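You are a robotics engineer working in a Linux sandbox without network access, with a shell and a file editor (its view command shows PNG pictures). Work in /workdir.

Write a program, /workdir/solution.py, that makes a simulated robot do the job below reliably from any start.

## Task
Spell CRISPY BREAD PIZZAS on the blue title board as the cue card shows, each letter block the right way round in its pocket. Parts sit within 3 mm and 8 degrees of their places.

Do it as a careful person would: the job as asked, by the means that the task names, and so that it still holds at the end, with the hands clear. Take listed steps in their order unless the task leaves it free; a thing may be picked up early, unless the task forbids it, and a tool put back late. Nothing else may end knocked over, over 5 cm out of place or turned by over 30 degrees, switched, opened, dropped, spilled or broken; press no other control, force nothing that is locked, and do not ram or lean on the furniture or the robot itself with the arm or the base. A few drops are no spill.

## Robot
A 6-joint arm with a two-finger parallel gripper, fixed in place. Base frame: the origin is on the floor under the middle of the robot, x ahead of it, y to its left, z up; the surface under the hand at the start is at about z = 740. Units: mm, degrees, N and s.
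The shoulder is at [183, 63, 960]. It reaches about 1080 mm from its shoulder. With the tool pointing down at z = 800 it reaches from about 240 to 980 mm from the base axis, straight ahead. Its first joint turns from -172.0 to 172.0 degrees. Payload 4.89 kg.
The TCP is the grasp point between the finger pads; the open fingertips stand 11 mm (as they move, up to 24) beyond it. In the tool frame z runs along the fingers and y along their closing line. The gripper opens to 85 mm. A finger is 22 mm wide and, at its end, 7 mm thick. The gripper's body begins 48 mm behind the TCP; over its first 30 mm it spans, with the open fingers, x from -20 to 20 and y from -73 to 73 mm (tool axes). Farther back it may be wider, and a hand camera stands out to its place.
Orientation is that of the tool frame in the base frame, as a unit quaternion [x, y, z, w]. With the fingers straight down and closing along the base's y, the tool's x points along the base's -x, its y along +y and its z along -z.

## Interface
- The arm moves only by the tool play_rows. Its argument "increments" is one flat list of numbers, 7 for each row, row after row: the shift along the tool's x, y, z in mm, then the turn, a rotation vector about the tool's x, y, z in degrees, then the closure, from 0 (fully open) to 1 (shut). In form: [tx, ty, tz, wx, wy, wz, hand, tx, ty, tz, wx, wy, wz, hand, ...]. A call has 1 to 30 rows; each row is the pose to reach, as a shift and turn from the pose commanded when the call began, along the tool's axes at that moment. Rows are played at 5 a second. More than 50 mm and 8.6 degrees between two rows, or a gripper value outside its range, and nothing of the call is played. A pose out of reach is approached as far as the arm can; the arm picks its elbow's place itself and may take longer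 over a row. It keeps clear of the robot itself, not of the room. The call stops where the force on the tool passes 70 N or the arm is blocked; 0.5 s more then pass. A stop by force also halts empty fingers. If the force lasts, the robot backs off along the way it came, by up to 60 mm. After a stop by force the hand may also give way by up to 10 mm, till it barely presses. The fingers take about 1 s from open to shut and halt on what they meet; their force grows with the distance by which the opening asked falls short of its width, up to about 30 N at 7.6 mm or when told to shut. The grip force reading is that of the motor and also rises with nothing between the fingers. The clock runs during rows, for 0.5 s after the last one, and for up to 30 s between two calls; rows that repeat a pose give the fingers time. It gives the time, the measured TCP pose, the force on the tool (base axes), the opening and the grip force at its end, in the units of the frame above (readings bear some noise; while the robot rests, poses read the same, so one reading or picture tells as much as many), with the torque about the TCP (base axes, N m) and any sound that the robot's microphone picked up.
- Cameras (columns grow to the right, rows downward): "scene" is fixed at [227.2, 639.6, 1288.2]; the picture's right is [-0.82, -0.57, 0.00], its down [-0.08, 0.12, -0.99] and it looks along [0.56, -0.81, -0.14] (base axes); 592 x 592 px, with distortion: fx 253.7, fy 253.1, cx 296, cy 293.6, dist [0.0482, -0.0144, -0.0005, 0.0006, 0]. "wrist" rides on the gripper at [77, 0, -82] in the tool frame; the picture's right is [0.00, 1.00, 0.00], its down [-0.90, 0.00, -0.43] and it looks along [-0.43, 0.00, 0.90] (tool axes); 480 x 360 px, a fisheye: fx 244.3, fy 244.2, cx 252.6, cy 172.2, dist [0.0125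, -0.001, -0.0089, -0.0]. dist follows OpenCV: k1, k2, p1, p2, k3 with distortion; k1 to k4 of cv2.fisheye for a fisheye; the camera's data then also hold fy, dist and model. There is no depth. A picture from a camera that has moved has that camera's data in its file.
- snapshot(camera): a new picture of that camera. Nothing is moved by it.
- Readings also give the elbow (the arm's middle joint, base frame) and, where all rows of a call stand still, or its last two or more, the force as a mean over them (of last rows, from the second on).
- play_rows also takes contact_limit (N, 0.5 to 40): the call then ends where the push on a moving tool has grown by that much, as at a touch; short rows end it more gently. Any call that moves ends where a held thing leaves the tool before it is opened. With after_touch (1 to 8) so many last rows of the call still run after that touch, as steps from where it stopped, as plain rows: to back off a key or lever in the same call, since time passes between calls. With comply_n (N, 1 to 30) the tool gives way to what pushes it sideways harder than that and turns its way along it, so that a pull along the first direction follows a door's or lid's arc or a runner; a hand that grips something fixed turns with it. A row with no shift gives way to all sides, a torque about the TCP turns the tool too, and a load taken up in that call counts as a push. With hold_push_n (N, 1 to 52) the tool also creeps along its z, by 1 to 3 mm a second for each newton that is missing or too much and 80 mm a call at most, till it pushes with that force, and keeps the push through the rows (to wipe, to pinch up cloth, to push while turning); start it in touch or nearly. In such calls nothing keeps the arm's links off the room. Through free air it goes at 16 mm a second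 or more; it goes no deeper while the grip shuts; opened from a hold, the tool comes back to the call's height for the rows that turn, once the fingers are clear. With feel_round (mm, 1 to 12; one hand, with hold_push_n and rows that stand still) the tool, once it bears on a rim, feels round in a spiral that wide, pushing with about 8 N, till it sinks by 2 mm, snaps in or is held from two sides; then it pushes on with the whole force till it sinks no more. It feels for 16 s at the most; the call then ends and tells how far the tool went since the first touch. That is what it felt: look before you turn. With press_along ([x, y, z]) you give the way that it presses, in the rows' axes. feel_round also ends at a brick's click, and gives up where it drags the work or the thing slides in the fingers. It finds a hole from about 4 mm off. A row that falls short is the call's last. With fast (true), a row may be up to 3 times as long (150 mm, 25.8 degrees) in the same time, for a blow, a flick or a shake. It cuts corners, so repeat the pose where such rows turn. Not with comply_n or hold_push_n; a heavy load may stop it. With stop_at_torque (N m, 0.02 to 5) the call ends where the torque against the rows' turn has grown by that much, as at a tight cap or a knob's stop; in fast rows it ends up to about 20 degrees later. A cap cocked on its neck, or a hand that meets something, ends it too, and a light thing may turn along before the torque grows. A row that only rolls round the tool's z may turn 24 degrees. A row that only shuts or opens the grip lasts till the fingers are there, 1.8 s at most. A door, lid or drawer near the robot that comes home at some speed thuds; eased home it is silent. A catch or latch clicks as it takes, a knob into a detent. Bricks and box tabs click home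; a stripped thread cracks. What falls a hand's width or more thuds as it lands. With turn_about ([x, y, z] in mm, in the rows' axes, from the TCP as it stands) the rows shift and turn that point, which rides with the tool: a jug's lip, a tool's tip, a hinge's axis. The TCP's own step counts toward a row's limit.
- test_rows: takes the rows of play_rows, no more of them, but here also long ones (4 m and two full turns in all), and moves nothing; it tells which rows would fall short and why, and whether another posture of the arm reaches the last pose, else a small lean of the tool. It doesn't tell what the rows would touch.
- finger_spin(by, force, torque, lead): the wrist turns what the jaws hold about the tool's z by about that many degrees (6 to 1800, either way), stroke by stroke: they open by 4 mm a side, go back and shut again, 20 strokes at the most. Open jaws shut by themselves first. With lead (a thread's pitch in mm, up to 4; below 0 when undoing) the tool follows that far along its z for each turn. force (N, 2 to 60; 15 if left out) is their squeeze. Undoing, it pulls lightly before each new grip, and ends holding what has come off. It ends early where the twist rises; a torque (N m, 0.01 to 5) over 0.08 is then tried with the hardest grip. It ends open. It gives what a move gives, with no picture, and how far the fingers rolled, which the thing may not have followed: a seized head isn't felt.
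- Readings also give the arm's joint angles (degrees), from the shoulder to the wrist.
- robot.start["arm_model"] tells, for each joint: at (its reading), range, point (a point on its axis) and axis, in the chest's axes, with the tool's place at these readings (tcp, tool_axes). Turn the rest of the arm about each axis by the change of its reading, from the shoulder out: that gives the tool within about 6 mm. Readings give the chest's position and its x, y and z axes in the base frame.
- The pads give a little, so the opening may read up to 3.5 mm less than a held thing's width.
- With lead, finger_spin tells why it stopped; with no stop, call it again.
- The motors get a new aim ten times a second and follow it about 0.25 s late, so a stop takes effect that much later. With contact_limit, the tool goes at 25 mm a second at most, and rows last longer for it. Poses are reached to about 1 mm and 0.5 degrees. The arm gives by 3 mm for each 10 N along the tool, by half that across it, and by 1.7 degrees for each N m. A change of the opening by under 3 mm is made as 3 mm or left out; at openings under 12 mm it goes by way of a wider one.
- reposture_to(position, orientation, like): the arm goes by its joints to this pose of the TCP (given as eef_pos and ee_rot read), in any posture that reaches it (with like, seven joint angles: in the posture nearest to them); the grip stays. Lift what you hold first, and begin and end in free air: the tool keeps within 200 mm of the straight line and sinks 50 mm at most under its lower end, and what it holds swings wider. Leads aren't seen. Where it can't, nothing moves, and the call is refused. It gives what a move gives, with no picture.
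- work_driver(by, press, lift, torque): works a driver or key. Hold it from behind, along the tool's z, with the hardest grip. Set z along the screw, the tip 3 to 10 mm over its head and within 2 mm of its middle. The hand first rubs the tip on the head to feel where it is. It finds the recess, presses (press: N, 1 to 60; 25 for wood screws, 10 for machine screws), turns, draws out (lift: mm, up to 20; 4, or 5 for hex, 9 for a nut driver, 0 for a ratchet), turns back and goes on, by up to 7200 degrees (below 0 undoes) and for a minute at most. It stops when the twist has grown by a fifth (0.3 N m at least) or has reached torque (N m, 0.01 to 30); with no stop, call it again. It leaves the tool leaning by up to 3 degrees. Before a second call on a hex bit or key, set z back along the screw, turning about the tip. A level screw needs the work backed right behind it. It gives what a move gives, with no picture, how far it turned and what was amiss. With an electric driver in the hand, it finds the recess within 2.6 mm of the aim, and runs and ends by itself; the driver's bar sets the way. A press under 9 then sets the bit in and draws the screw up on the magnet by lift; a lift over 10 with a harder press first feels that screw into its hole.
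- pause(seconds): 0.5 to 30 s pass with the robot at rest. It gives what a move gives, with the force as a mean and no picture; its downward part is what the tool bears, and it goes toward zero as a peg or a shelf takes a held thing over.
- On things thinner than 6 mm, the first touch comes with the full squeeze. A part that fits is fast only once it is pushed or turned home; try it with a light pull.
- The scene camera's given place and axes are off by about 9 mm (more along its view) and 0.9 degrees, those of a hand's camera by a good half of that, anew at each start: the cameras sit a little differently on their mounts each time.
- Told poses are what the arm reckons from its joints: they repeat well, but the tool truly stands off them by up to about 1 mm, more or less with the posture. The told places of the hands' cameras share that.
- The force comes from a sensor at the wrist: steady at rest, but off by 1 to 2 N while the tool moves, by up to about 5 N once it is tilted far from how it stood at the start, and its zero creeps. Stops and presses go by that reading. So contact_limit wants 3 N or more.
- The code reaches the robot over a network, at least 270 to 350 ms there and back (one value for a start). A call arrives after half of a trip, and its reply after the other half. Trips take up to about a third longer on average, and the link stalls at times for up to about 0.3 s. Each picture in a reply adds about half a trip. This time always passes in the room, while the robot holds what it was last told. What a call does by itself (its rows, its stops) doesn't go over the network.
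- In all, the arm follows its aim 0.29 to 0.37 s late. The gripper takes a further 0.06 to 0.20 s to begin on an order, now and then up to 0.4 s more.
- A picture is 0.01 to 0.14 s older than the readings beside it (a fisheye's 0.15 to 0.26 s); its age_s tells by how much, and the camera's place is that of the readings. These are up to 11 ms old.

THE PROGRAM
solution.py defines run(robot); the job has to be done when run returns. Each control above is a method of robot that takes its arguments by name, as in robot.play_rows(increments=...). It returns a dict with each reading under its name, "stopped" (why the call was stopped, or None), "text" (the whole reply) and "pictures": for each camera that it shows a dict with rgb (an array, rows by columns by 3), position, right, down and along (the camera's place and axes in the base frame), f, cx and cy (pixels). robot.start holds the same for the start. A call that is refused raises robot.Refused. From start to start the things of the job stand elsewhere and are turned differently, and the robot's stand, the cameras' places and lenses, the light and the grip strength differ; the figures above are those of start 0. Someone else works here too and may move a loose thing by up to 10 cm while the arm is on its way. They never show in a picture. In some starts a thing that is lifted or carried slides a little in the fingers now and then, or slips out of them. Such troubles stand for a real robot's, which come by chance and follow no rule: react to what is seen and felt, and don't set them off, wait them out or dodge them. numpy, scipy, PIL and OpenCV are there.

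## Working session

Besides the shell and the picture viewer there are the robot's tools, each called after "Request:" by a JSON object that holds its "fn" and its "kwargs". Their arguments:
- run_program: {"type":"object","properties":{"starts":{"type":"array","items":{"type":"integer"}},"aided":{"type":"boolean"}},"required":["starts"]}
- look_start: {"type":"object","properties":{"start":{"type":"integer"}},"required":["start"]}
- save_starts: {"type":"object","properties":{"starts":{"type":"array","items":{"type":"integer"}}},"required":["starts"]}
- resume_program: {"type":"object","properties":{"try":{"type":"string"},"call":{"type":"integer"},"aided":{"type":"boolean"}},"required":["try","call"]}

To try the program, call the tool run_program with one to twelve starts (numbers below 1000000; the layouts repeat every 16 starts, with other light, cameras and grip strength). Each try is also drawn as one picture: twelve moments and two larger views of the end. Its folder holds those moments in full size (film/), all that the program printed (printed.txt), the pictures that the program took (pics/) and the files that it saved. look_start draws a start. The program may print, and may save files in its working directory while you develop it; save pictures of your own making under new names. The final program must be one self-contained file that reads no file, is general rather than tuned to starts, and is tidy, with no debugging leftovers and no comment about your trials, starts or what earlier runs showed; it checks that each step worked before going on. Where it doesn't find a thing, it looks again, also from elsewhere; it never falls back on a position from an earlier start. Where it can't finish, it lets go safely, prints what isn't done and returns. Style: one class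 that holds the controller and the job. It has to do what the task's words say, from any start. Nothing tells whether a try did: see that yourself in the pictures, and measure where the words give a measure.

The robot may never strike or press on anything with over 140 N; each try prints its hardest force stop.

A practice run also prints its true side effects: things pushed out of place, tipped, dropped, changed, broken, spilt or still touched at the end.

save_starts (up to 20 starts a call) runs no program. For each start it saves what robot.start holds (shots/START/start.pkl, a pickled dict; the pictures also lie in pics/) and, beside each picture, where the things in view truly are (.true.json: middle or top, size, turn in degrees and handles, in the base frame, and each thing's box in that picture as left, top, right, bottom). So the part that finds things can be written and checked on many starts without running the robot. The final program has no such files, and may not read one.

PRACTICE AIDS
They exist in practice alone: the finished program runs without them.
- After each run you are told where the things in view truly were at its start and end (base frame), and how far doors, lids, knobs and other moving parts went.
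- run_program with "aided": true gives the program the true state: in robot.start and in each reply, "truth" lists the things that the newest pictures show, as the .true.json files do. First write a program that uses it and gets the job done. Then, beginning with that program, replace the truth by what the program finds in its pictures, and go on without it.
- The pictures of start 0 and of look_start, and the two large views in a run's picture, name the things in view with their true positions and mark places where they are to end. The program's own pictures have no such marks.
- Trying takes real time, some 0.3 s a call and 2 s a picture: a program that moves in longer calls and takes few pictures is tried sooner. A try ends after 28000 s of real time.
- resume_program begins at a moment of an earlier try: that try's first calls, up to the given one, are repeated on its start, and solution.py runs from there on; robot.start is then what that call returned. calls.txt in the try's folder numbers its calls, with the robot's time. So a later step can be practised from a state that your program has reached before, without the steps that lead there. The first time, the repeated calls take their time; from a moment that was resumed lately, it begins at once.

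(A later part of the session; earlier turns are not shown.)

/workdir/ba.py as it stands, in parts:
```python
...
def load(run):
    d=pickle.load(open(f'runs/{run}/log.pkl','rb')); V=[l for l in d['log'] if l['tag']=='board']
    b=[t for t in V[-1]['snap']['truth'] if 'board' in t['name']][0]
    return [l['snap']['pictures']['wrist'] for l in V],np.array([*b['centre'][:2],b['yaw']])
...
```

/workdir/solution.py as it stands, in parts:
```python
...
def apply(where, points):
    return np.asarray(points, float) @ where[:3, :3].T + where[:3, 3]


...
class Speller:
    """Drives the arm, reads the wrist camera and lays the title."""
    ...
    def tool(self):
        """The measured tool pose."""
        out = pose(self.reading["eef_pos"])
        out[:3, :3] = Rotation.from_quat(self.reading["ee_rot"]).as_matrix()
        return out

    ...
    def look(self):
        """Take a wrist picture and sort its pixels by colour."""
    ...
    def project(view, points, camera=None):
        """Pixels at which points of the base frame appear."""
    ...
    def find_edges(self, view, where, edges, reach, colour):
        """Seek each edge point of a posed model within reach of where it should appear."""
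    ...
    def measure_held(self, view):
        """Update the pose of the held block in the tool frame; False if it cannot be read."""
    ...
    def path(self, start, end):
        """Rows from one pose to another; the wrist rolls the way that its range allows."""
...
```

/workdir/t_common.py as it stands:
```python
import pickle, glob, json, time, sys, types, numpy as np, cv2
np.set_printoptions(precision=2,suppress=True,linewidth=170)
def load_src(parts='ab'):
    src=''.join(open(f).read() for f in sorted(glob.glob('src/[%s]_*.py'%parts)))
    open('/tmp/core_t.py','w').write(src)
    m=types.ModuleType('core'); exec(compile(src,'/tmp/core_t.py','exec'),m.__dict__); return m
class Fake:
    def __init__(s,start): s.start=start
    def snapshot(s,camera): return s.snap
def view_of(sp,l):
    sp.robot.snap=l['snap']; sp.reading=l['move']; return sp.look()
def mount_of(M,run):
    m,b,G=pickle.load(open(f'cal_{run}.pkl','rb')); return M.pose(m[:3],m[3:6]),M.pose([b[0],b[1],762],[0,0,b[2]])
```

```bash
cd /workdir && cat > lg.py <<'E'
import sys,re
for d in sys.argv[1:]:
    print('=====',d)
    for l in open(f'runs/{d}/log.txt'):
        l=l.rstrip()
        if 'plan_grip -> grip(side' in l and 'pitch 0 gap 44 z 23.0' in l: continue
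        if 'look_closely ->' in l and 'None' not in l: continue
        if 'release ->' in l or '> deliver' in l or '> check_pocket' in l or 'check_pocket ->' in l: continue
        l=re.sub(r' board P\(.*','',l); l=l.replace('observe -> view','obs').replace('board=True','B').replace('board=False','-').replace('held=True','H').replace('held=False','-').replace('seated=','').replace('loose=','').replace('descend ->','down')
        l=re.sub(r', grip\(.*','',l); l=re.sub(r' +',' ',l); l=re.sub(r' F \[.*','',l); l=l.replace(' call ','/')
        print(('\n' if l.strip().startswith(('> ','cpu')) else ' |')+l,end='')
    print()
E
python3 lg.py 007_start0 007_start4
```

```text
===== 007_start0

 > find_board () | fit_card -> True P([1029.4 -202.9 823. ] y-81.2 t60.0)
 > calibrate () | adjust_mount -> True [ 2.9 -1.4 -0.4 0.4 0.4 -0.1] P([ 796.2 -134.2 762. ] y-85.7 t0.0) | down 11.8 err [ 0.3 -0.3 11.8] | touch_board -> True top 761.77 | adjust_mount -> True [ 2.8 -1.6 -0.2 0.3 0.4 -0.1] P([ 796.2 -134.1 761.8] y-85.7 t0.0)
 > search () | fit_card -> True P([1022.3 -195.5 822.8] y-81.0 t60.0) | obs(B - [] ) pic 9/22 | obs(- - [] BRDCPZITEK) pic 10/24 | obs(- - [] PZRASSAI) pic 11/26 | obs(- - [] IZEKT) pic 12/28 | obs(- - [] SAOIY) pic 13/30 | search -> True
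 > pick (C:P([751.6 124.5 752.8] y-170.6 t0.0) | obs(- - [] BRDCPI) pic 14/32 | down None err [ 0.1 -0.6 0.3] | obs(B H [] ) pic 15/37 held C [1.3 0.6 0.9 0. 0. 0.2] | down 4.0 err [0.9 0.4 4. ] | obs(B - [0] ) pic 16/41
 > pick (R:P([689.6 157.9 752.8] y-11.8 t0.0) | obs(- - [] DPBR) pic 17/43 | down None err [-0.2 -0.2 0.1] | obs(B H [] ) pic 18/48 held R [-1.4 0.7 0.2 -0. -0. -0.5] | down 3.0 err [0.1 0.6 3. ] | obs(B - [0, 1] ) pic 19/52
 > pick (I:P([814.7 156. 752.8] y-98.8 t0.0) | obs(- - [] DTZBEIP) pic 20/54 | down None err [-0.1 -0.3 -0.8] | obs(B H [] ) pic 21/59 held I [-0.7 0.5 0.7 0.9 -4.1 -0.4] | down None err [0.1 0.1 3.4] | obs(B - [1, 2] ) pic 22/63
 > pick (S:P([ 761.2 -357.4 752.8] y-172.8 t0.0) | obs(- - [] PZRASS) pic 23/65 | down None err [ 0. 0.2 -0.9] | obs(B H [] ) pic 24/70 held S [2.1 0.5 2. 0. 0. 0.6] | down 7.6 err [ 0.6 -0.3 7.6] | obs(B H [] ) pic 25/74 held S [ 2. 0.6 2.1 -0. 0. 0.3] | down 3.9 err [-0.2 -0.6 3.9] | obs(B - [2, 3] ) pic 26/78
 > pick (P:P([ 694. -446.5 752.8] y-101.1 t0.0) | obs(- - [] RIPSZA) pic 27/80 | down None err [ 1.4 -0.2 -0.3] | obs(B H [] ) pic 28/85 held P [-0. 0.5 1.2 0. 0. -0.4] | down 3.3 err [-0.4 0.1 3.3] | obs(B - [3, 4] ) pic 29/89
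 > pick (Y:P([ 884.9 -364.5 752.8] y175.8 t0.0) | obs(- - [] RASOYI) pic 30/91 | down None err [-0.3 -0.1 -0.6] | obs(B H [] ) pic 31/96 held Y [ 1. 0.7 1.2 -0. -0. -0.2] | down 3.9 err [0.1 0.2 3.9] | obs(B - [4, 5] ) pic 32/100
 > pick (B:P([731.8 118.4 752.8] y-93.4 t0.0) | obs(- - [] DTZBEP) pic 33/102 | down None err [-0.6 -0.3 0.3] | obs(B H [0, 1, 2, 3] ) pic 34/107 held B [-0.3 0.6 0.3 -0. 0. -0. ] | down 3.3 err [0.2 0.4 3.3] | obs(B - [1, 2, 3, 6] ) pic 35/111
 > pick (R:P([ 753.7 -478.7 752.8] y-179.0 t0.0) | obs(- - [] ZRAA) pic 36/113 | down None err [ 0.9 -0.3 0.2] | obs(B H [1, 2, 3, 4] ) pic 37/118 held R [ 2.3 0.6 0.3 -0. -0. -0.6] | down 3.3 err [-0.2 -0. 3.3] | obs(B - [1, 2, 3, 4, 6, 7] ) pic 38/122
 > pick (E:P([876.5 123.2 752.8] y170.1 t0.0) | obs(- - [] ZKET) pic 39/124 | down None err [-0.7 0.3 0. ] | obs(B H [2, 3, 4, 5] ) pic 40/129 held E [ 0.4 0.8 0.4 0. -0. -0.2] | down 3.0 err [0.5 0.1 3. ] | obs(B - [3, 4, 5, 7, 8] I) pic 41/133 | plan_grip -> None
 > pick (A:P([ 822.7 -388. 752.8] y-88.6 t0.0) | obs(- - [] ISOAAZ) pic 42/135 | down None err [ 0.8 0.2 -0.4] | obs(B H [3, 4, 5] ) pic 43/140 held A [ 0.2 0.6 0.8 0. -0. -0.2] | down 7.0 err [-0.1 0.1 7. ] | obs(B H [3, 4, 5] ) pic 44/144 held A [-0. 0.9 0.7 0. -0.1 -0.3] | down 6.7 err [0.6 0.5 6.7] | obs(B H [3, 4, 5] ) pic 45/148 held A [-0.1 0.5 0.8 0. -0.1 -0.3] | down 8.0 err [0.1 0.3 8. ] | obs(B H [3, 4, 5] ) pic 46/152 held A [ 0.2 0.5 0.9 0. -0.1 -0.2] | down 3.4 err [ 0.1 -0.5 3.4] | obs(B - [4, 5, 8, 9] S) pic 47/156 | plan_grip -> grip(side 0 pitch 15 gap 44 z 29.0 room -2.3)
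 > pick (S:P([ 842. -137.1 753.8] y-87.0 t19.4) | obs(B - [1, 2, 3, 6, 7, 8] ) pic 48/159 | look_closely -> None | plan_grip -> None
 > pick (D:P([750.2 64.7 752.8] y-89.8 t0.0) | obs(- - [] TDP) pic 49/162 | down None err [-0.2 -0. 0.3] | obs(B H [4, 5] ) pic 50/167 held D [ 0.8 0.8 0.6 -0. -0. -0.1] | down 3.6 err [ 0.2 -0.1 3.6] | obs(B - [5, 9, 10] P) pic 51/171 | plan_grip -> None | plan_grip -> None | plan_grip -> None
 > pick (P:P([752. 186.8 752.8] y-79.7 t0.0) | obs(- - [] ZKP) pic 52/173 | down None err [-0.7 -0. 0. ] | obs(B H [1, 2, 3, 6, 7, 8] ) pic 53/178 held P [ 0.7 0.7 0.9 -0. 0. -0. ] | down 3.8 err [-0.2 0. 3.8] | obs(B - [1, 2, 3, 6, 7, 8, 11] ) pic 54/182 | plan_grip -> None | plan_grip -> None | plan_grip -> None | plan_grip -> grip(side 0 pitch 10 gap 44 z 23.0 room 8.2)
 > pick (I:P([ 878.1 -484.3 752.8] y-10.2 t0.0) | obs(- - [] SOI) pic 55/184 | plan_grip -> grip(side 0 pitch 10 gap 44 z 23.0 room 8.2) | down None err [-1. -0.4 1. ] | obs(B H [0, 6, 7, 11] ) pic 56/189 held I [-0.4 0.9 -0.3 0. 9.9 0.1] | down 6.8 err [-0.3 0.4 6.8] | obs(B H [6, 7, 11] ) pic 57/193 held I [-0.6 0.8 -0.1 0. 9.9 0.2] | down 7.9 err [0.7 0.2 7.9] | obs(B H [0, 6, 7, 11] ) pic 58/197 held I [-0.3 0.8 -0.3 0. 9.8 0.2] | down 8.0 err [0.1 0.7 8. ] | obs(B H [6, 7, 11] ) pic 59/201 held I [-0.3 0.9 0.1 0. 9.8 0.3] | down 7.2 err [-0. 0.7 7.2] | obs(B H [6, 7, 11] ) pic 60/205 held I [-0.7 1.2 0. 0.1 9.7 0.3] | down 8.6 err [0.1 0.4 8.6] | obs(B H [6, 7, 11] ) pic 61/209 held I [-0.7 1.2 -0.2 0. 9.7 0.1] | down 7.9 err [-0.1 0.3 7.9]
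 > set_down () | obs(- H [] ) pic 62/213 held I [ 3.4 0.6 -1.4 -0.6 -6.8 -0.3] | obs(- H [] ) pic 63/215 held I [ 0.3 0.7 -1.2 -0.6 10.5 -0.4] | obs(- H [] ) pic 64/217 held I [ 0.8 0.6 -2.3 -0.6 10.5 -0.7] | down 9.2 err [ 0.4 -0. 9.2] | plan_grip -> None | plan_grip -> None
 > pick (I:P([626.3 -78. 747.9] y-85.6 t0.2) | obs(- - [] I) pic 65/223 | down None err [ 0.3 -0.2 0. ] | obs(B H [2, 3, 4, 6, 7, 8, 9] ) pic 66/228 held I [-1.2 0.2 -1.1 -0. 0. -0.1] | down 6.2 err [0.3 0.5 6.2] | obs(B H [2, 3, 4, 6, 7, 8, 9] ) pic 67/232 held I [-1.1 0.7 -0.7 -0. -0. -0.1] | down 6.3 err [-0. 0.6 6.3] | obs(B H [2, 3, 4, 6, 7, 8, 9] ) pic 68/236 held I [-0.7 0.3 -0.7 -0. -0. -0. ] | down 8.3 err [ 0.2 -0.4 8.3] | obs(B H [2, 3, 4, 6, 7, 8, 9] ) pic 69/240 held I [-1.6 0.8 -1.5 0. -0. 0.1] | down 4.9 err [-0.5 0.7 4.9] | obs(B - [3, 4, 7, 8, 9, 11, 12] ) pic 70/244 | plan_grip -> None | plan_grip -> None
 > pick (Z:P([813. 91.4 752.8] y3.8 t0.0) | obs(- - [] ZK) pic 71/246 | down None err [-0.1 -0.1 0.1] | obs(B H [1, 6, 7, 8, 11, 12] ) pic 72/251 held Z [-1. 0.8 1. 0. 0. 0.5] | down 3.8 err [ 0.1 -0.3 3.8] | obs(B - [1, 6, 7, 8, 11, 12, 13] ) pic 73/255 | plan_grip -> None | plan_grip -> None
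 > pick (Z:P([ 695.7 -381.4 752.8] y-172.5 t0.0) | obs(- - [] Z) pic 74/257 | down None err [-0.2 0.4 -0.2] | obs(B H [4, 5, 8, 9, 10] ) pic 75/262 held Z [ 1. 0.6 0.6 0. -0. 0. ] | down 6.9 err [ 0.7 -0.1 6.9] | obs(B H [4, 5, 8, 9, 10] ) pic 76/266 held Z [ 0.7 0.6 0.5 0. -0. -0.3] | down 2.9 err [-0.5 0.4 2.9] | obs(B - [4, 5, 9, 10, 13, 14] ) pic 77/270 | plan_grip -> None | plan_grip -> None
 > pick (A:P([ 756.4 -417.1 752.8] y164.5 t0.0) | obs(- - [] AS) pic 78/272 | down None err [ 1. -0.1 -0.6] | obs(B H [5, 9, 10] ) pic 79/277 held A [ 2. 0.6 1.7 0. -0. -0.1] | down 4.0 err [0.2 0.1 4. ] | obs(B - [5, 10, 14, 15] ) pic 80/281 | plan_grip -> None | plan_grip -> None
 > pick (S:P([ 818.8 -453.5 752.8] y-81.6 t0.0) | obs(- - [] SO) pic 81/283 | down None err [ 1.1 0.1 -0.4] | obs(B H [10] ) pic 82/288 held S [ 0.5 0.7 0.7 -0. 0. 0.4] | down 2.9 err [-0.9 -0.1 2.9] | obs(B - [15, 16] ) pic 83/292 | plan_grip -> None | plan_grip -> None
 > inspect () | obs(B - [0, 1, 2, 6, 7, 8, 12, 13, 14] I) pic 84/294 | obs(B - [2, 3, 4, 5, 9, 10, 15, 16] ) pic 85/296 | obs(B - [1, 2, 3, 6, 7, 8, 11, 12, 13] ) pic 86/298 | inspect -> True
 cpu 38 sim 599.1 calls 299 pics 86
===== 007_start4

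 > find_board () | fit_card -> True P([ 921. -174.6 823. ] y-78.8 t60.0)
 > calibrate () | adjust_mount -> True [ 1.8 -1.3 4.1 -0.3 -0.3 0.2] P([ 689.2 -113.5 762. ] y-91.1 t0.0) | down 11.8 err [-0.2 -0.1 11.8] | touch_board -> True top 761.80 | adjust_mount -> True [ 1.8 -1.7 4.3 -0.4 -0.3 0.2] P([ 689.2 -113.5 761.8] y-91.1 t0.0)
 > search () | fit_card -> True P([ 921.6 -176. 822.8] y-79.0 t60.0) | obs(B - [] ) pic 9/22 | obs(- - [] RBPCDIZKET) pic 10/24 | obs(- - [] PZRASSAIOY) pic 11/26 | search -> True
 > pick (C:P([674.4 149. 752.8] y-166.5 t0.0) | obs(- - [] BRDCPIEK) pic 12/28 | down None err [-0.4 -0.3 0.3] | obs(B H [] ) pic 13/33 held C [ 0.3 -0. 1.3 0. 0. -0. ] | down 4.3 err [-0.1 0. 4.3] | obs(B - [0] Z) pic 14/37
 > pick (R:P([610.1 178.2 752.8] y-7.8 t0.0) | obs(- - [] RBIZ) pic 15/39 | down None err [ 0.3 0. -0.5] | obs(B H [0] ) pic 16/44 held R [-1.1 0.2 1.9 0. 0. -0.4] | down 4.1 err [-0.1 -0. 4.1] | obs(B - [0, 1] ) pic 17/48
 > pick (I:P([736.7 184.3 752.8] y-94.9 t0.0) | obs(- - [] DBTZEIP) pic 18/51 | down None err [-0.1 -0.2 0.5] | obs(B H [] ) pic 19/56 held I [-3.6 -0. -2.3 0.7 7.9 -0.8] | obs(B H [] ) pic 20/58 held I [-3.7 -0.1 -2.2 0.7 7.9 -0.7] | down 4.8 err [0.4 0.5 4.8] | obs(B - [1] I) pic 21/62 | obs(B - [1] I) pic 22/64 | obs(B - [0, 1] TID) pic 23/67 | plan_grip -> grip(side 180 pitch 10 gap 44 z 23.0 room 6.1)
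 > pick (I:P([728.8 -97.3 767.5] y-90.6 t11.3) | obs(B - [1] I) pic 24/70 | plan_grip -> grip(side 180 pitch 10 gap 44 z 23.0 room 7.4) | down None err [-0. -0.4 0. ] | obs(B H [] ) pic 25/75 held I [ -2.3 0.2 -2.3 0. -10. -0.1] | down 7.5 err [0.4 0.6 7.5] | obs(B H [] ) pic 26/79 held I [-2.1 -0.2 -2.1 -0. -9.9 0.1] | down 7.1 err [0.1 0.4 7.1] | obs(B H [] ) pic 27/83 held I [-1.4 0.4 -0.8 -0. -9.9 0.2] | down 8.5 err [0.2 0.5 8.5] | obs(B H [] ) pic 28/87 held I [-1.2 0.2 -0.9 -0. -9.8 0.3] | down 3.6 err [0.1 0. 3.6] | obs(B - [1, 2] ) pic 29/91
 > pick (S:P([ 595.8 -335. 752.8] y170.7 t0.0) | obs(- - [] PZRASSY) pic 30/93 | down None err [ 0.2 0.1 -0. ] | obs(B H [] ) pic 31/98 held S [ 1.4 -0.3 1. -0. 0. 0.2] | down 3.5 err [ 0.1 -0.3 3.5] | obs(B - [2, 3] ) pic 32/102
 > pick (P:P([670. 209.8 752.8] y-75.8 t0.0) | obs(- - [] ZBEKP) pic 33/104 | down None err [-0.2 0. -0.1] | obs(B H [] ) pic 34/109 held P [ 0.7 -0.1 1.5 0. 0. 0.1] | down 4.0 err [0.2 0.2 4. ] | obs(B - [3, 4] ) pic 35/113
 > pick (Y:P([ 713.8 -379.6 752.8] y158.6 t0.0) | obs(- - [] ASOYI) pic 36/115 | down None err [ 0.2 -0.3 -0.3] | obs(B H [] ) pic 37/120 held Y [ 1.1 -0.3 1. -0. 0. 0.6] | down 3.4 err [-0.3 0.3 3.4] | obs(B - [4, 5] ) pic 38/124
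 > pick (B:P([600.5 85.6 752.8] y-90.2 t0.0) | obs(- - [] BDTZE) pic 39/126 | down None err [ 0. -0.3 0.3] | obs(B H [0, 1, 2, 3] D) pic 40/131 held B [ 0.6 -0.3 0.5 0. 0. -0.2] | down 6.7 err [-0.5 0.2 6.7] | obs(B H [0, 1, 2, 3] D) pic 41/135 held B [ 0.7 -0.3 0.8 0. 0. -0.4] | down 3.5 err [0.1 0.3 3.5] | obs(B - [1, 2, 3, 6] D) pic 42/139
 > pick (R:P([ 553.7 -449.3 752.8] y163.5 t0.0) | obs(- - [] PZRAAI) pic 43/141 | down None err [ 0.6 -0.4 -0.4] | obs(B H [1, 2, 3, 4] D) pic 44/146 held R [ 2.1 -0.2 1.2 0. 0. -0.3] | down 3.4 err [0.2 0.1 3.4] | obs(B - [2, 3, 4, 6, 7] RD) pic 45/150 | plan_grip -> None
 > pick (E:P([800.7 158.2 752.8] y174.1 t0.0) | obs(- - [] ZKET) pic 46/152 | down None err [-0.3 -0.3 -1. ] | obs(B H [2, 3, 4, 5] ) pic 47/157 held E [ 0.4 0. 2. -0. 0. -0.2] | down 3.9 err [-0.2 0.3 3.9] | obs(B - [3, 4, 5, 7, 8] ) pic 48/161 | plan_grip -> None
 > pick (A:P([ 645.6 -382.8 752.8] y-105.6 t0.0) | obs(- - [] ISPOAAZ) pic 49/163 | down None err [ 0.1 -0. -0.1] | obs(B H [3, 4, 5] ) pic 50/168 held A [ 1.1 -0.4 1.6 0. -0. -0.6] | down 4.2 err [ 0.5 -0.4 4.2] | obs(B - [3, 4, 5, 8, 9] ) pic 51/172 | plan_grip -> None
 > pick (D:P([678.1 92.7 752.8] y-85.7 t0.0) | obs(- - [] TD) pic 52/174 | down None err [0.5 0.2 0.8] | obs(B H [4, 5] ) pic 53/179 held D [ 0.7 0.1 -0.1 0. -0. -0.3] | down 3.2 err [-0.2 -0.4 3.2] | obs(B - [5, 9, 10] P) pic 54/183 | plan_grip -> grip(side 180 pitch 0 gap 44 z 29.0 room -2.0)
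 > pick (P:P([ 736.2 -159.8 752.7] y-95.4 t12.0) | obs(B - [3, 4, 5, 9, 10] ) pic 55/185 | obs(B - [3, 4, 5, 10] ) pic 56/187 | obs(B - [4, 5, 7, 8, 9, 10] ) pic 57/189 | look_closely -> None | plan_grip -> None
 > pick (P:P([ 503.5 -399.4 752.8] y-118.4 t0.0) | obs(- - [] IPSZ) pic 58/191 | down None err [-0.3 -0.2 0.1] | obs(B H [1, 2, 3, 6, 7, 8] T) pic 59/196 held P [ 0.2 0.1 -3.4 0. 0. -0.3] | down 6.2 err [0.3 0.2 6.2] | obs(B H [1, 2, 3, 6, 7, 8] ) pic 60/200 held P [-0.5 0. -3.6 0. 0. -0.5] | down 6.4 err [-0. -0. 6.4] | obs(B H [1, 2, 3, 6, 7, 8] T) pic 61/204 held P [ 0.1 -0.1 -3.5 0. 0. -0.5] | down 9.1 err [-0.3 -0.6 9.1] | obs(B H [1, 2, 3, 6, 7, 8] T) pic 62/208 held P [-0.4 -0.2 -3.6 0. 0. -0.5] | down 3.1 err [0.3 0.1 3.1] | obs(B - [1, 2, 3, 6, 7, 8, 11] T) pic 63/212 | plan_grip -> None
 > pick (I:P([ 671.6 -491.7 752.8] y-27.5 t0.0) | obs(- - [] OISA) pic 64/216 | down None err [ 0.7 -0.3 -0.6] | obs(B H [2, 3, 4, 6, 7, 8, 9] ) pic 65/223 held I [-2.3 -0.1 -2.1 -0.2 3.7 -0.3] | down 6.4 err [ 0.1 -0. 6.4] | obs(B H [2, 3, 4, 6, 7, 8, 9] ) pic 66/227 held I [-5. 0. -3.3 0.6 9. -0.5] | down 4.2 err [0.5 0.5 4.2] | obs(B - [3, 7, 8, 9, 11] I) pic 67/231 | obs(B - [2, 3, 4, 7, 8, 9, 11] I) pic 68/233 | obs(B - [4, 6, 8, 9, 11] I) pic 69/236 | plan_grip -> grip(side 180 pitch 10 gap 44 z 23.0 room 7.3)
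 > pick (I:P([617.2 -58.6 768.7] y-90.5 t12.6) | obs(B - [2, 3, 4, 7, 8, 9, 11] I) pic 70/239 | plan_grip -> grip(side 180 pitch 10 gap 44 z 23.0 room 7.9) | down None err [-0.1 -0.3 0.1] | obs(B H [2, 3, 6, 7, 8, 9] ) pic 71/244 held I [-3.8 0. -3.2 0.3 -5.2 -0.4] | down 6.2 err [ 0. -0.1 6.2] | obs(B H [2, 3, 4, 6, 7, 8, 9] ) pic 72/248 held I [-3.8 -0.1 -3.1 0.3 -5.2 -0.3] | down 6.0 err [-0.1 -0.5 6. ] | obs(B H [2, 3, 4, 6, 7, 8, 9] ) pic 73/252 held I [-4. -0.4 -3.1 0.3 -5.2 -0.4] | down 6.4 err [0.1 0.4 6.4] | obs(B H [2, 3, 4, 6, 7, 8, 9] ) pic 74/256 held I [-3.7 -0.1 -3.3 0.3 -5.2 -0.5] | down 5.8 err [ 0. -0. 5.8] | obs(B H [2, 3, 4, 6, 7, 8, 9] ) pic 75/260 held I [-3.7 -0.2 -2.9 0.3 -5.3 -0.5] | down 7.2 err [ 0.2 -0.3 7.2] | obs(B H [2, 3, 4, 6, 7, 8, 9] ) pic 76/264 held I [-3.8 -0. -3.1 0.3 -5.3 -0.4] | down 6.2 err [0.4 0.6 6.2]
 > set_down () | obs(- H [] ) pic 77/268 held I [-4.2 0.1 -3.4 0.3 -5.3 -0.5] | down 9.8 err [ 0.4 -0.1 9.8] | plan_grip -> None
 > pick (I:P([524.4 -60.1 748.6] y-91.1 t0.1) | obs(- - [] I) pic 78/273 | down None err [-0.4 0.2 -0.1] | obs(B H [2, 3, 4, 6, 7, 8, 9] ) pic 79/278 held I [-0.9 -0.3 -0.9 -0.2 -4.5 -0.1] | down 6.3 err [-0.6 0.2 6.3] | obs(B H [2, 3, 4, 6, 7, 8, 9] ) pic 80/282 held I [-0.3 0. 0.7 -0.6 2.6 0.1] | obs(B H [2, 3, 4, 6, 7, 8, 9] ) pic 81/284 held I [-3.6 -0. -1.1 -0.2 9.8 -0.3] | obs(B H [2, 3, 6, 7, 8, 9] ) pic 82/286 held I [-0.4 -0.6 0.5 0. -0.7 -0.2] | obs(B H [2, 3, 4, 6, 7, 8, 9] ) pic 83/288 held I [-0.7 0. -0.6 -0.2 -4.5 -0.2] | down 6.0 err [-0.3 0.5 6. ] | obs(B H [2, 3, 4, 6, 7, 8, 9] ) pic 84/292 held I [ 0.7 -0.3 1.4 -1.6 1.3 0.8] | obs(B H [2, 3, 4, 6, 7, 8, 9] ) pic 85/294 held I [-0.1 -0.1 1.1 -1.6 1.3 0.2] | down 8.7 err [-0.3 -0.4 8.7] | obs(B H [2, 3, 4, 6, 7, 8, 9] ) pic 86/298 held I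 [-0. -0.2 0.9 -1.6 1.3 0.4] | down 3.1 err [ 0.1 -0. 3.1] | obs(B - [2, 3, 4, 7, 8, 9, 11, 12] ) pic 87/302 | plan_grip -> None
 > pick (Z:P([737.8 120.4 752.8] y8.0 t0.0) | obs(- - [] ZK) pic 88/304 | down None err [ 0.4 -0.3 0.3] | obs(B H [0, 1, 6, 7, 8, 11, 12] ) pic 89/309 held Z [ 0.5 0.5 0.4 0. -0. -0.1] | down 3.0 err [ 0.4 -0.2 3. ] | obs(B - [0, 1, 6, 7, 11, 12, 13] ) pic 90/313 | plan_grip -> None
 > pick (Z:P([ 528. -339. 752.8] y169.7 t0.0) | obs(- - [] Z) pic 91/315 | down None err [ 0. -0.2 0.7] | obs(B H [4, 5, 8, 9, 10] ) pic 92/320 held Z [ 0.9 -0.3 0. -0. 0. -0.3] | down 3.3 err [-0.5 0.1 3.3] | obs(B - [4, 5, 9, 10, 13, 14] ) pic 93/324 | plan_grip -> None
 > pick (A:P([ 572.7 -389.9 752.8] y146.9 t0.0) | obs(- - [] ASO) pic 94/326 | down None err [-0.5 -0.4 -0.3] | obs(B H [5, 9, 10] ) pic 95/331 held A [ 1.6 0.2 0.9 0. 0. -0.8] | down 3.4 err [0.3 0.1 3.4] | obs(B - [5, 10, 14, 15] A) pic 96/335 | plan_grip -> grip(side 180 pitch 0 gap 44 z 27.0 room -1.1)
 > pick (A:P([ 680.8 -142.7 755.9] y-97.8 t17.5) | obs(B - [4, 5, 8, 9, 10, 14, 15] ) pic 97/337 | look_closely -> None | plan_grip -> None
 > pick (S:P([ 622.5 -444.4 752.8] y-97.7 t0.0) | obs(- - [] SO) pic 98/339 | down None err [-0.3 -0.1 -0.4] | obs(B H [10] ) pic 99/344 held S [ 0.6 -0.2 0.1 -0. 0. 0.1] | down 3.7 err [-0.8 0.2 3.7] | obs(B - [15, 16] ) pic 100/348 | plan_grip -> None
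 > inspect () | obs(B - [0, 1, 2, 6, 7, 8, 12, 13] T) pic 101/350 | obs(B - [2, 3, 4, 5, 9, 10, 15, 16] ) pic 102/352 | obs(B - [1, 2, 3, 6, 7, 8, 11, 12, 13] ) pic 103/354 | obs(B - [4, 5, 9, 10, 13, 14, 15, 16] ) pic 104/356 | inspect -> True
 cpu 34 sim 708.1 calls 357 pics 104
```

```bash
cd /workdir && cat > replay.py <<'E'
"""Replays a try with the program that made it and stores the controller's state before each picture."""
import pickle, sys, os, re, glob, copy, types, numpy as np, cv2
def pics_of(run): return sorted(glob.glob(f'/workdir/runs/{run}/pics/*_wrist.png'),key=lambda f:int(os.path.basename(f).split('_')[0]))[1:]
KEYS='reading aim gap mount top board card wood filled blocks held lost'.split()
def states(run):
    f=f'/workdir/runs/{run}/states.pkl'
    if os.path.exists(f): return pickle.load(open(f,'rb'))
    start,rec=pickle.load(open(f'/workdir/runs/{run}/rec.pkl','rb')); files=pics_of(run)
    src=open(f'/workdir/runs/{run}/solution.py').read(); src=src.split('# ---- development wrapper')[0]
    M=types.ModuleType('m'); exec(compile(src,'old','exec'),M.__dict__); out={}
    class R:
        Refused=KeyError; i=0
        def play_rows(s,**k):
            r=rec[s.i]; s.i+=1; assert r[0]=='play',s.i; return r[2]
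        def snapshot(s,**k):
            r=rec[s.i]; s.i+=1; assert r[0]=='snap',s.i
            out[r[1]]=dict(state=copy.deepcopy({k:getattr(sp,k) for k in KEYS}),shot=r[2]['pictures']['wrist'],file=files[r[1]-1],call=s.i,truth=r[2].get('truth'),next=[x[2] for x in rec[s.i:s.i+3] if x[0]=='play'])
            return dict(pictures=dict(wrist=dict(r[2]['pictures']['wrist'],rgb=cv2.imread(files[r[1]-1])[...,::-1])))
    r=R(); r.start=start; sp=M.Speller(r)
    try: sp.run()
    except (AssertionError,IndexError) as e: print('replay diverged',run,e)
    pickle.dump(out,open(f,'wb')); return out
def at(M,S,n,sp=None):
    e=S[n]
    class R:
        start=e['state']['reading']; Refused=KeyError
        def snapshot(s,**k): return dict(pictures=dict(wrist=dict(e['shot'],rgb=cv2.imread(e['file'])[...,::-1])))
    if sp is None: sp=M.Speller(R())
    sp.robot=R()
    for k,v in copy.deepcopy(e['state']).items(): setattr(sp,k,v)
    return sp
if __name__=='__main__':
    for run in sys.argv[1:]: print(run,len(states(run)))
E
(python3 replay.py 007_start0 007_start1 & python3 replay.py 007_start4 007_start15; wait)
cat > t6.py <<'E'
from t_common import *
import replay
M=load_src('abcd'); ims=[]; sp=None
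for run,ns in (('007_start0',(21,24,43,56)),('007_start4',(19,47,59,79)),('007_start1',None),('007_start15',None)):
    S=replay.states(run)
    if ns is None: ns=[n for n in S if S[n]['state']['held']][1:9:2]
    for n in ns:
        sp=replay.at(M,S,n,sp); v=sp.look(); sp.measure_held(v); W=v.tool@sp.held.pose
        c=sp.project(v,W[:3,3]).astype(int); x0,y0=c[0]-60,c[1]-45; k=4
        im=cv2.resize(np.clip(v.rgb[y0:y0+110,x0:x0+120,::-1]*1.3,0,255).astype(np.uint8),None,fx=k,fy=k,interpolation=cv2.INTER_CUBIC)
        E=sp.glyphs[sp.held.letter].edges
        seen=sp.find_edges(v,W,E,1.5,v.colour)
        for p,kd in zip(sp.project(v,M.apply(W,E.point)),E.kind):
            if kd!='ink': cv2.circle(im,tuple(np.int32((p-[x0,y0]+.5)*k)),1,(0,255,0),-1)
        for p,kd in zip(seen.px,seen.kind):
            if kd!='ink': cv2.circle(im,tuple(np.int32((p-[x0,y0]+.5)*k)),2,(255,0,255),-1)
        cv2.putText(im,f'{run[9:]}:{n}',(3,15),0,.5,(255,255,255)); ims.append(im)
cv2.imwrite('m.png',np.vstack([np.hstack(ims[i*4:i*4+4]) for i in range(4)]))
E
python3 t6.py
```

```text
The title is laid.
007_start4 104
The title is laid.
007_start15 84
The title is laid.
007_start0 86
Setback: a block slipped out of the fingers
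The title is laid.
007_start1 92
```

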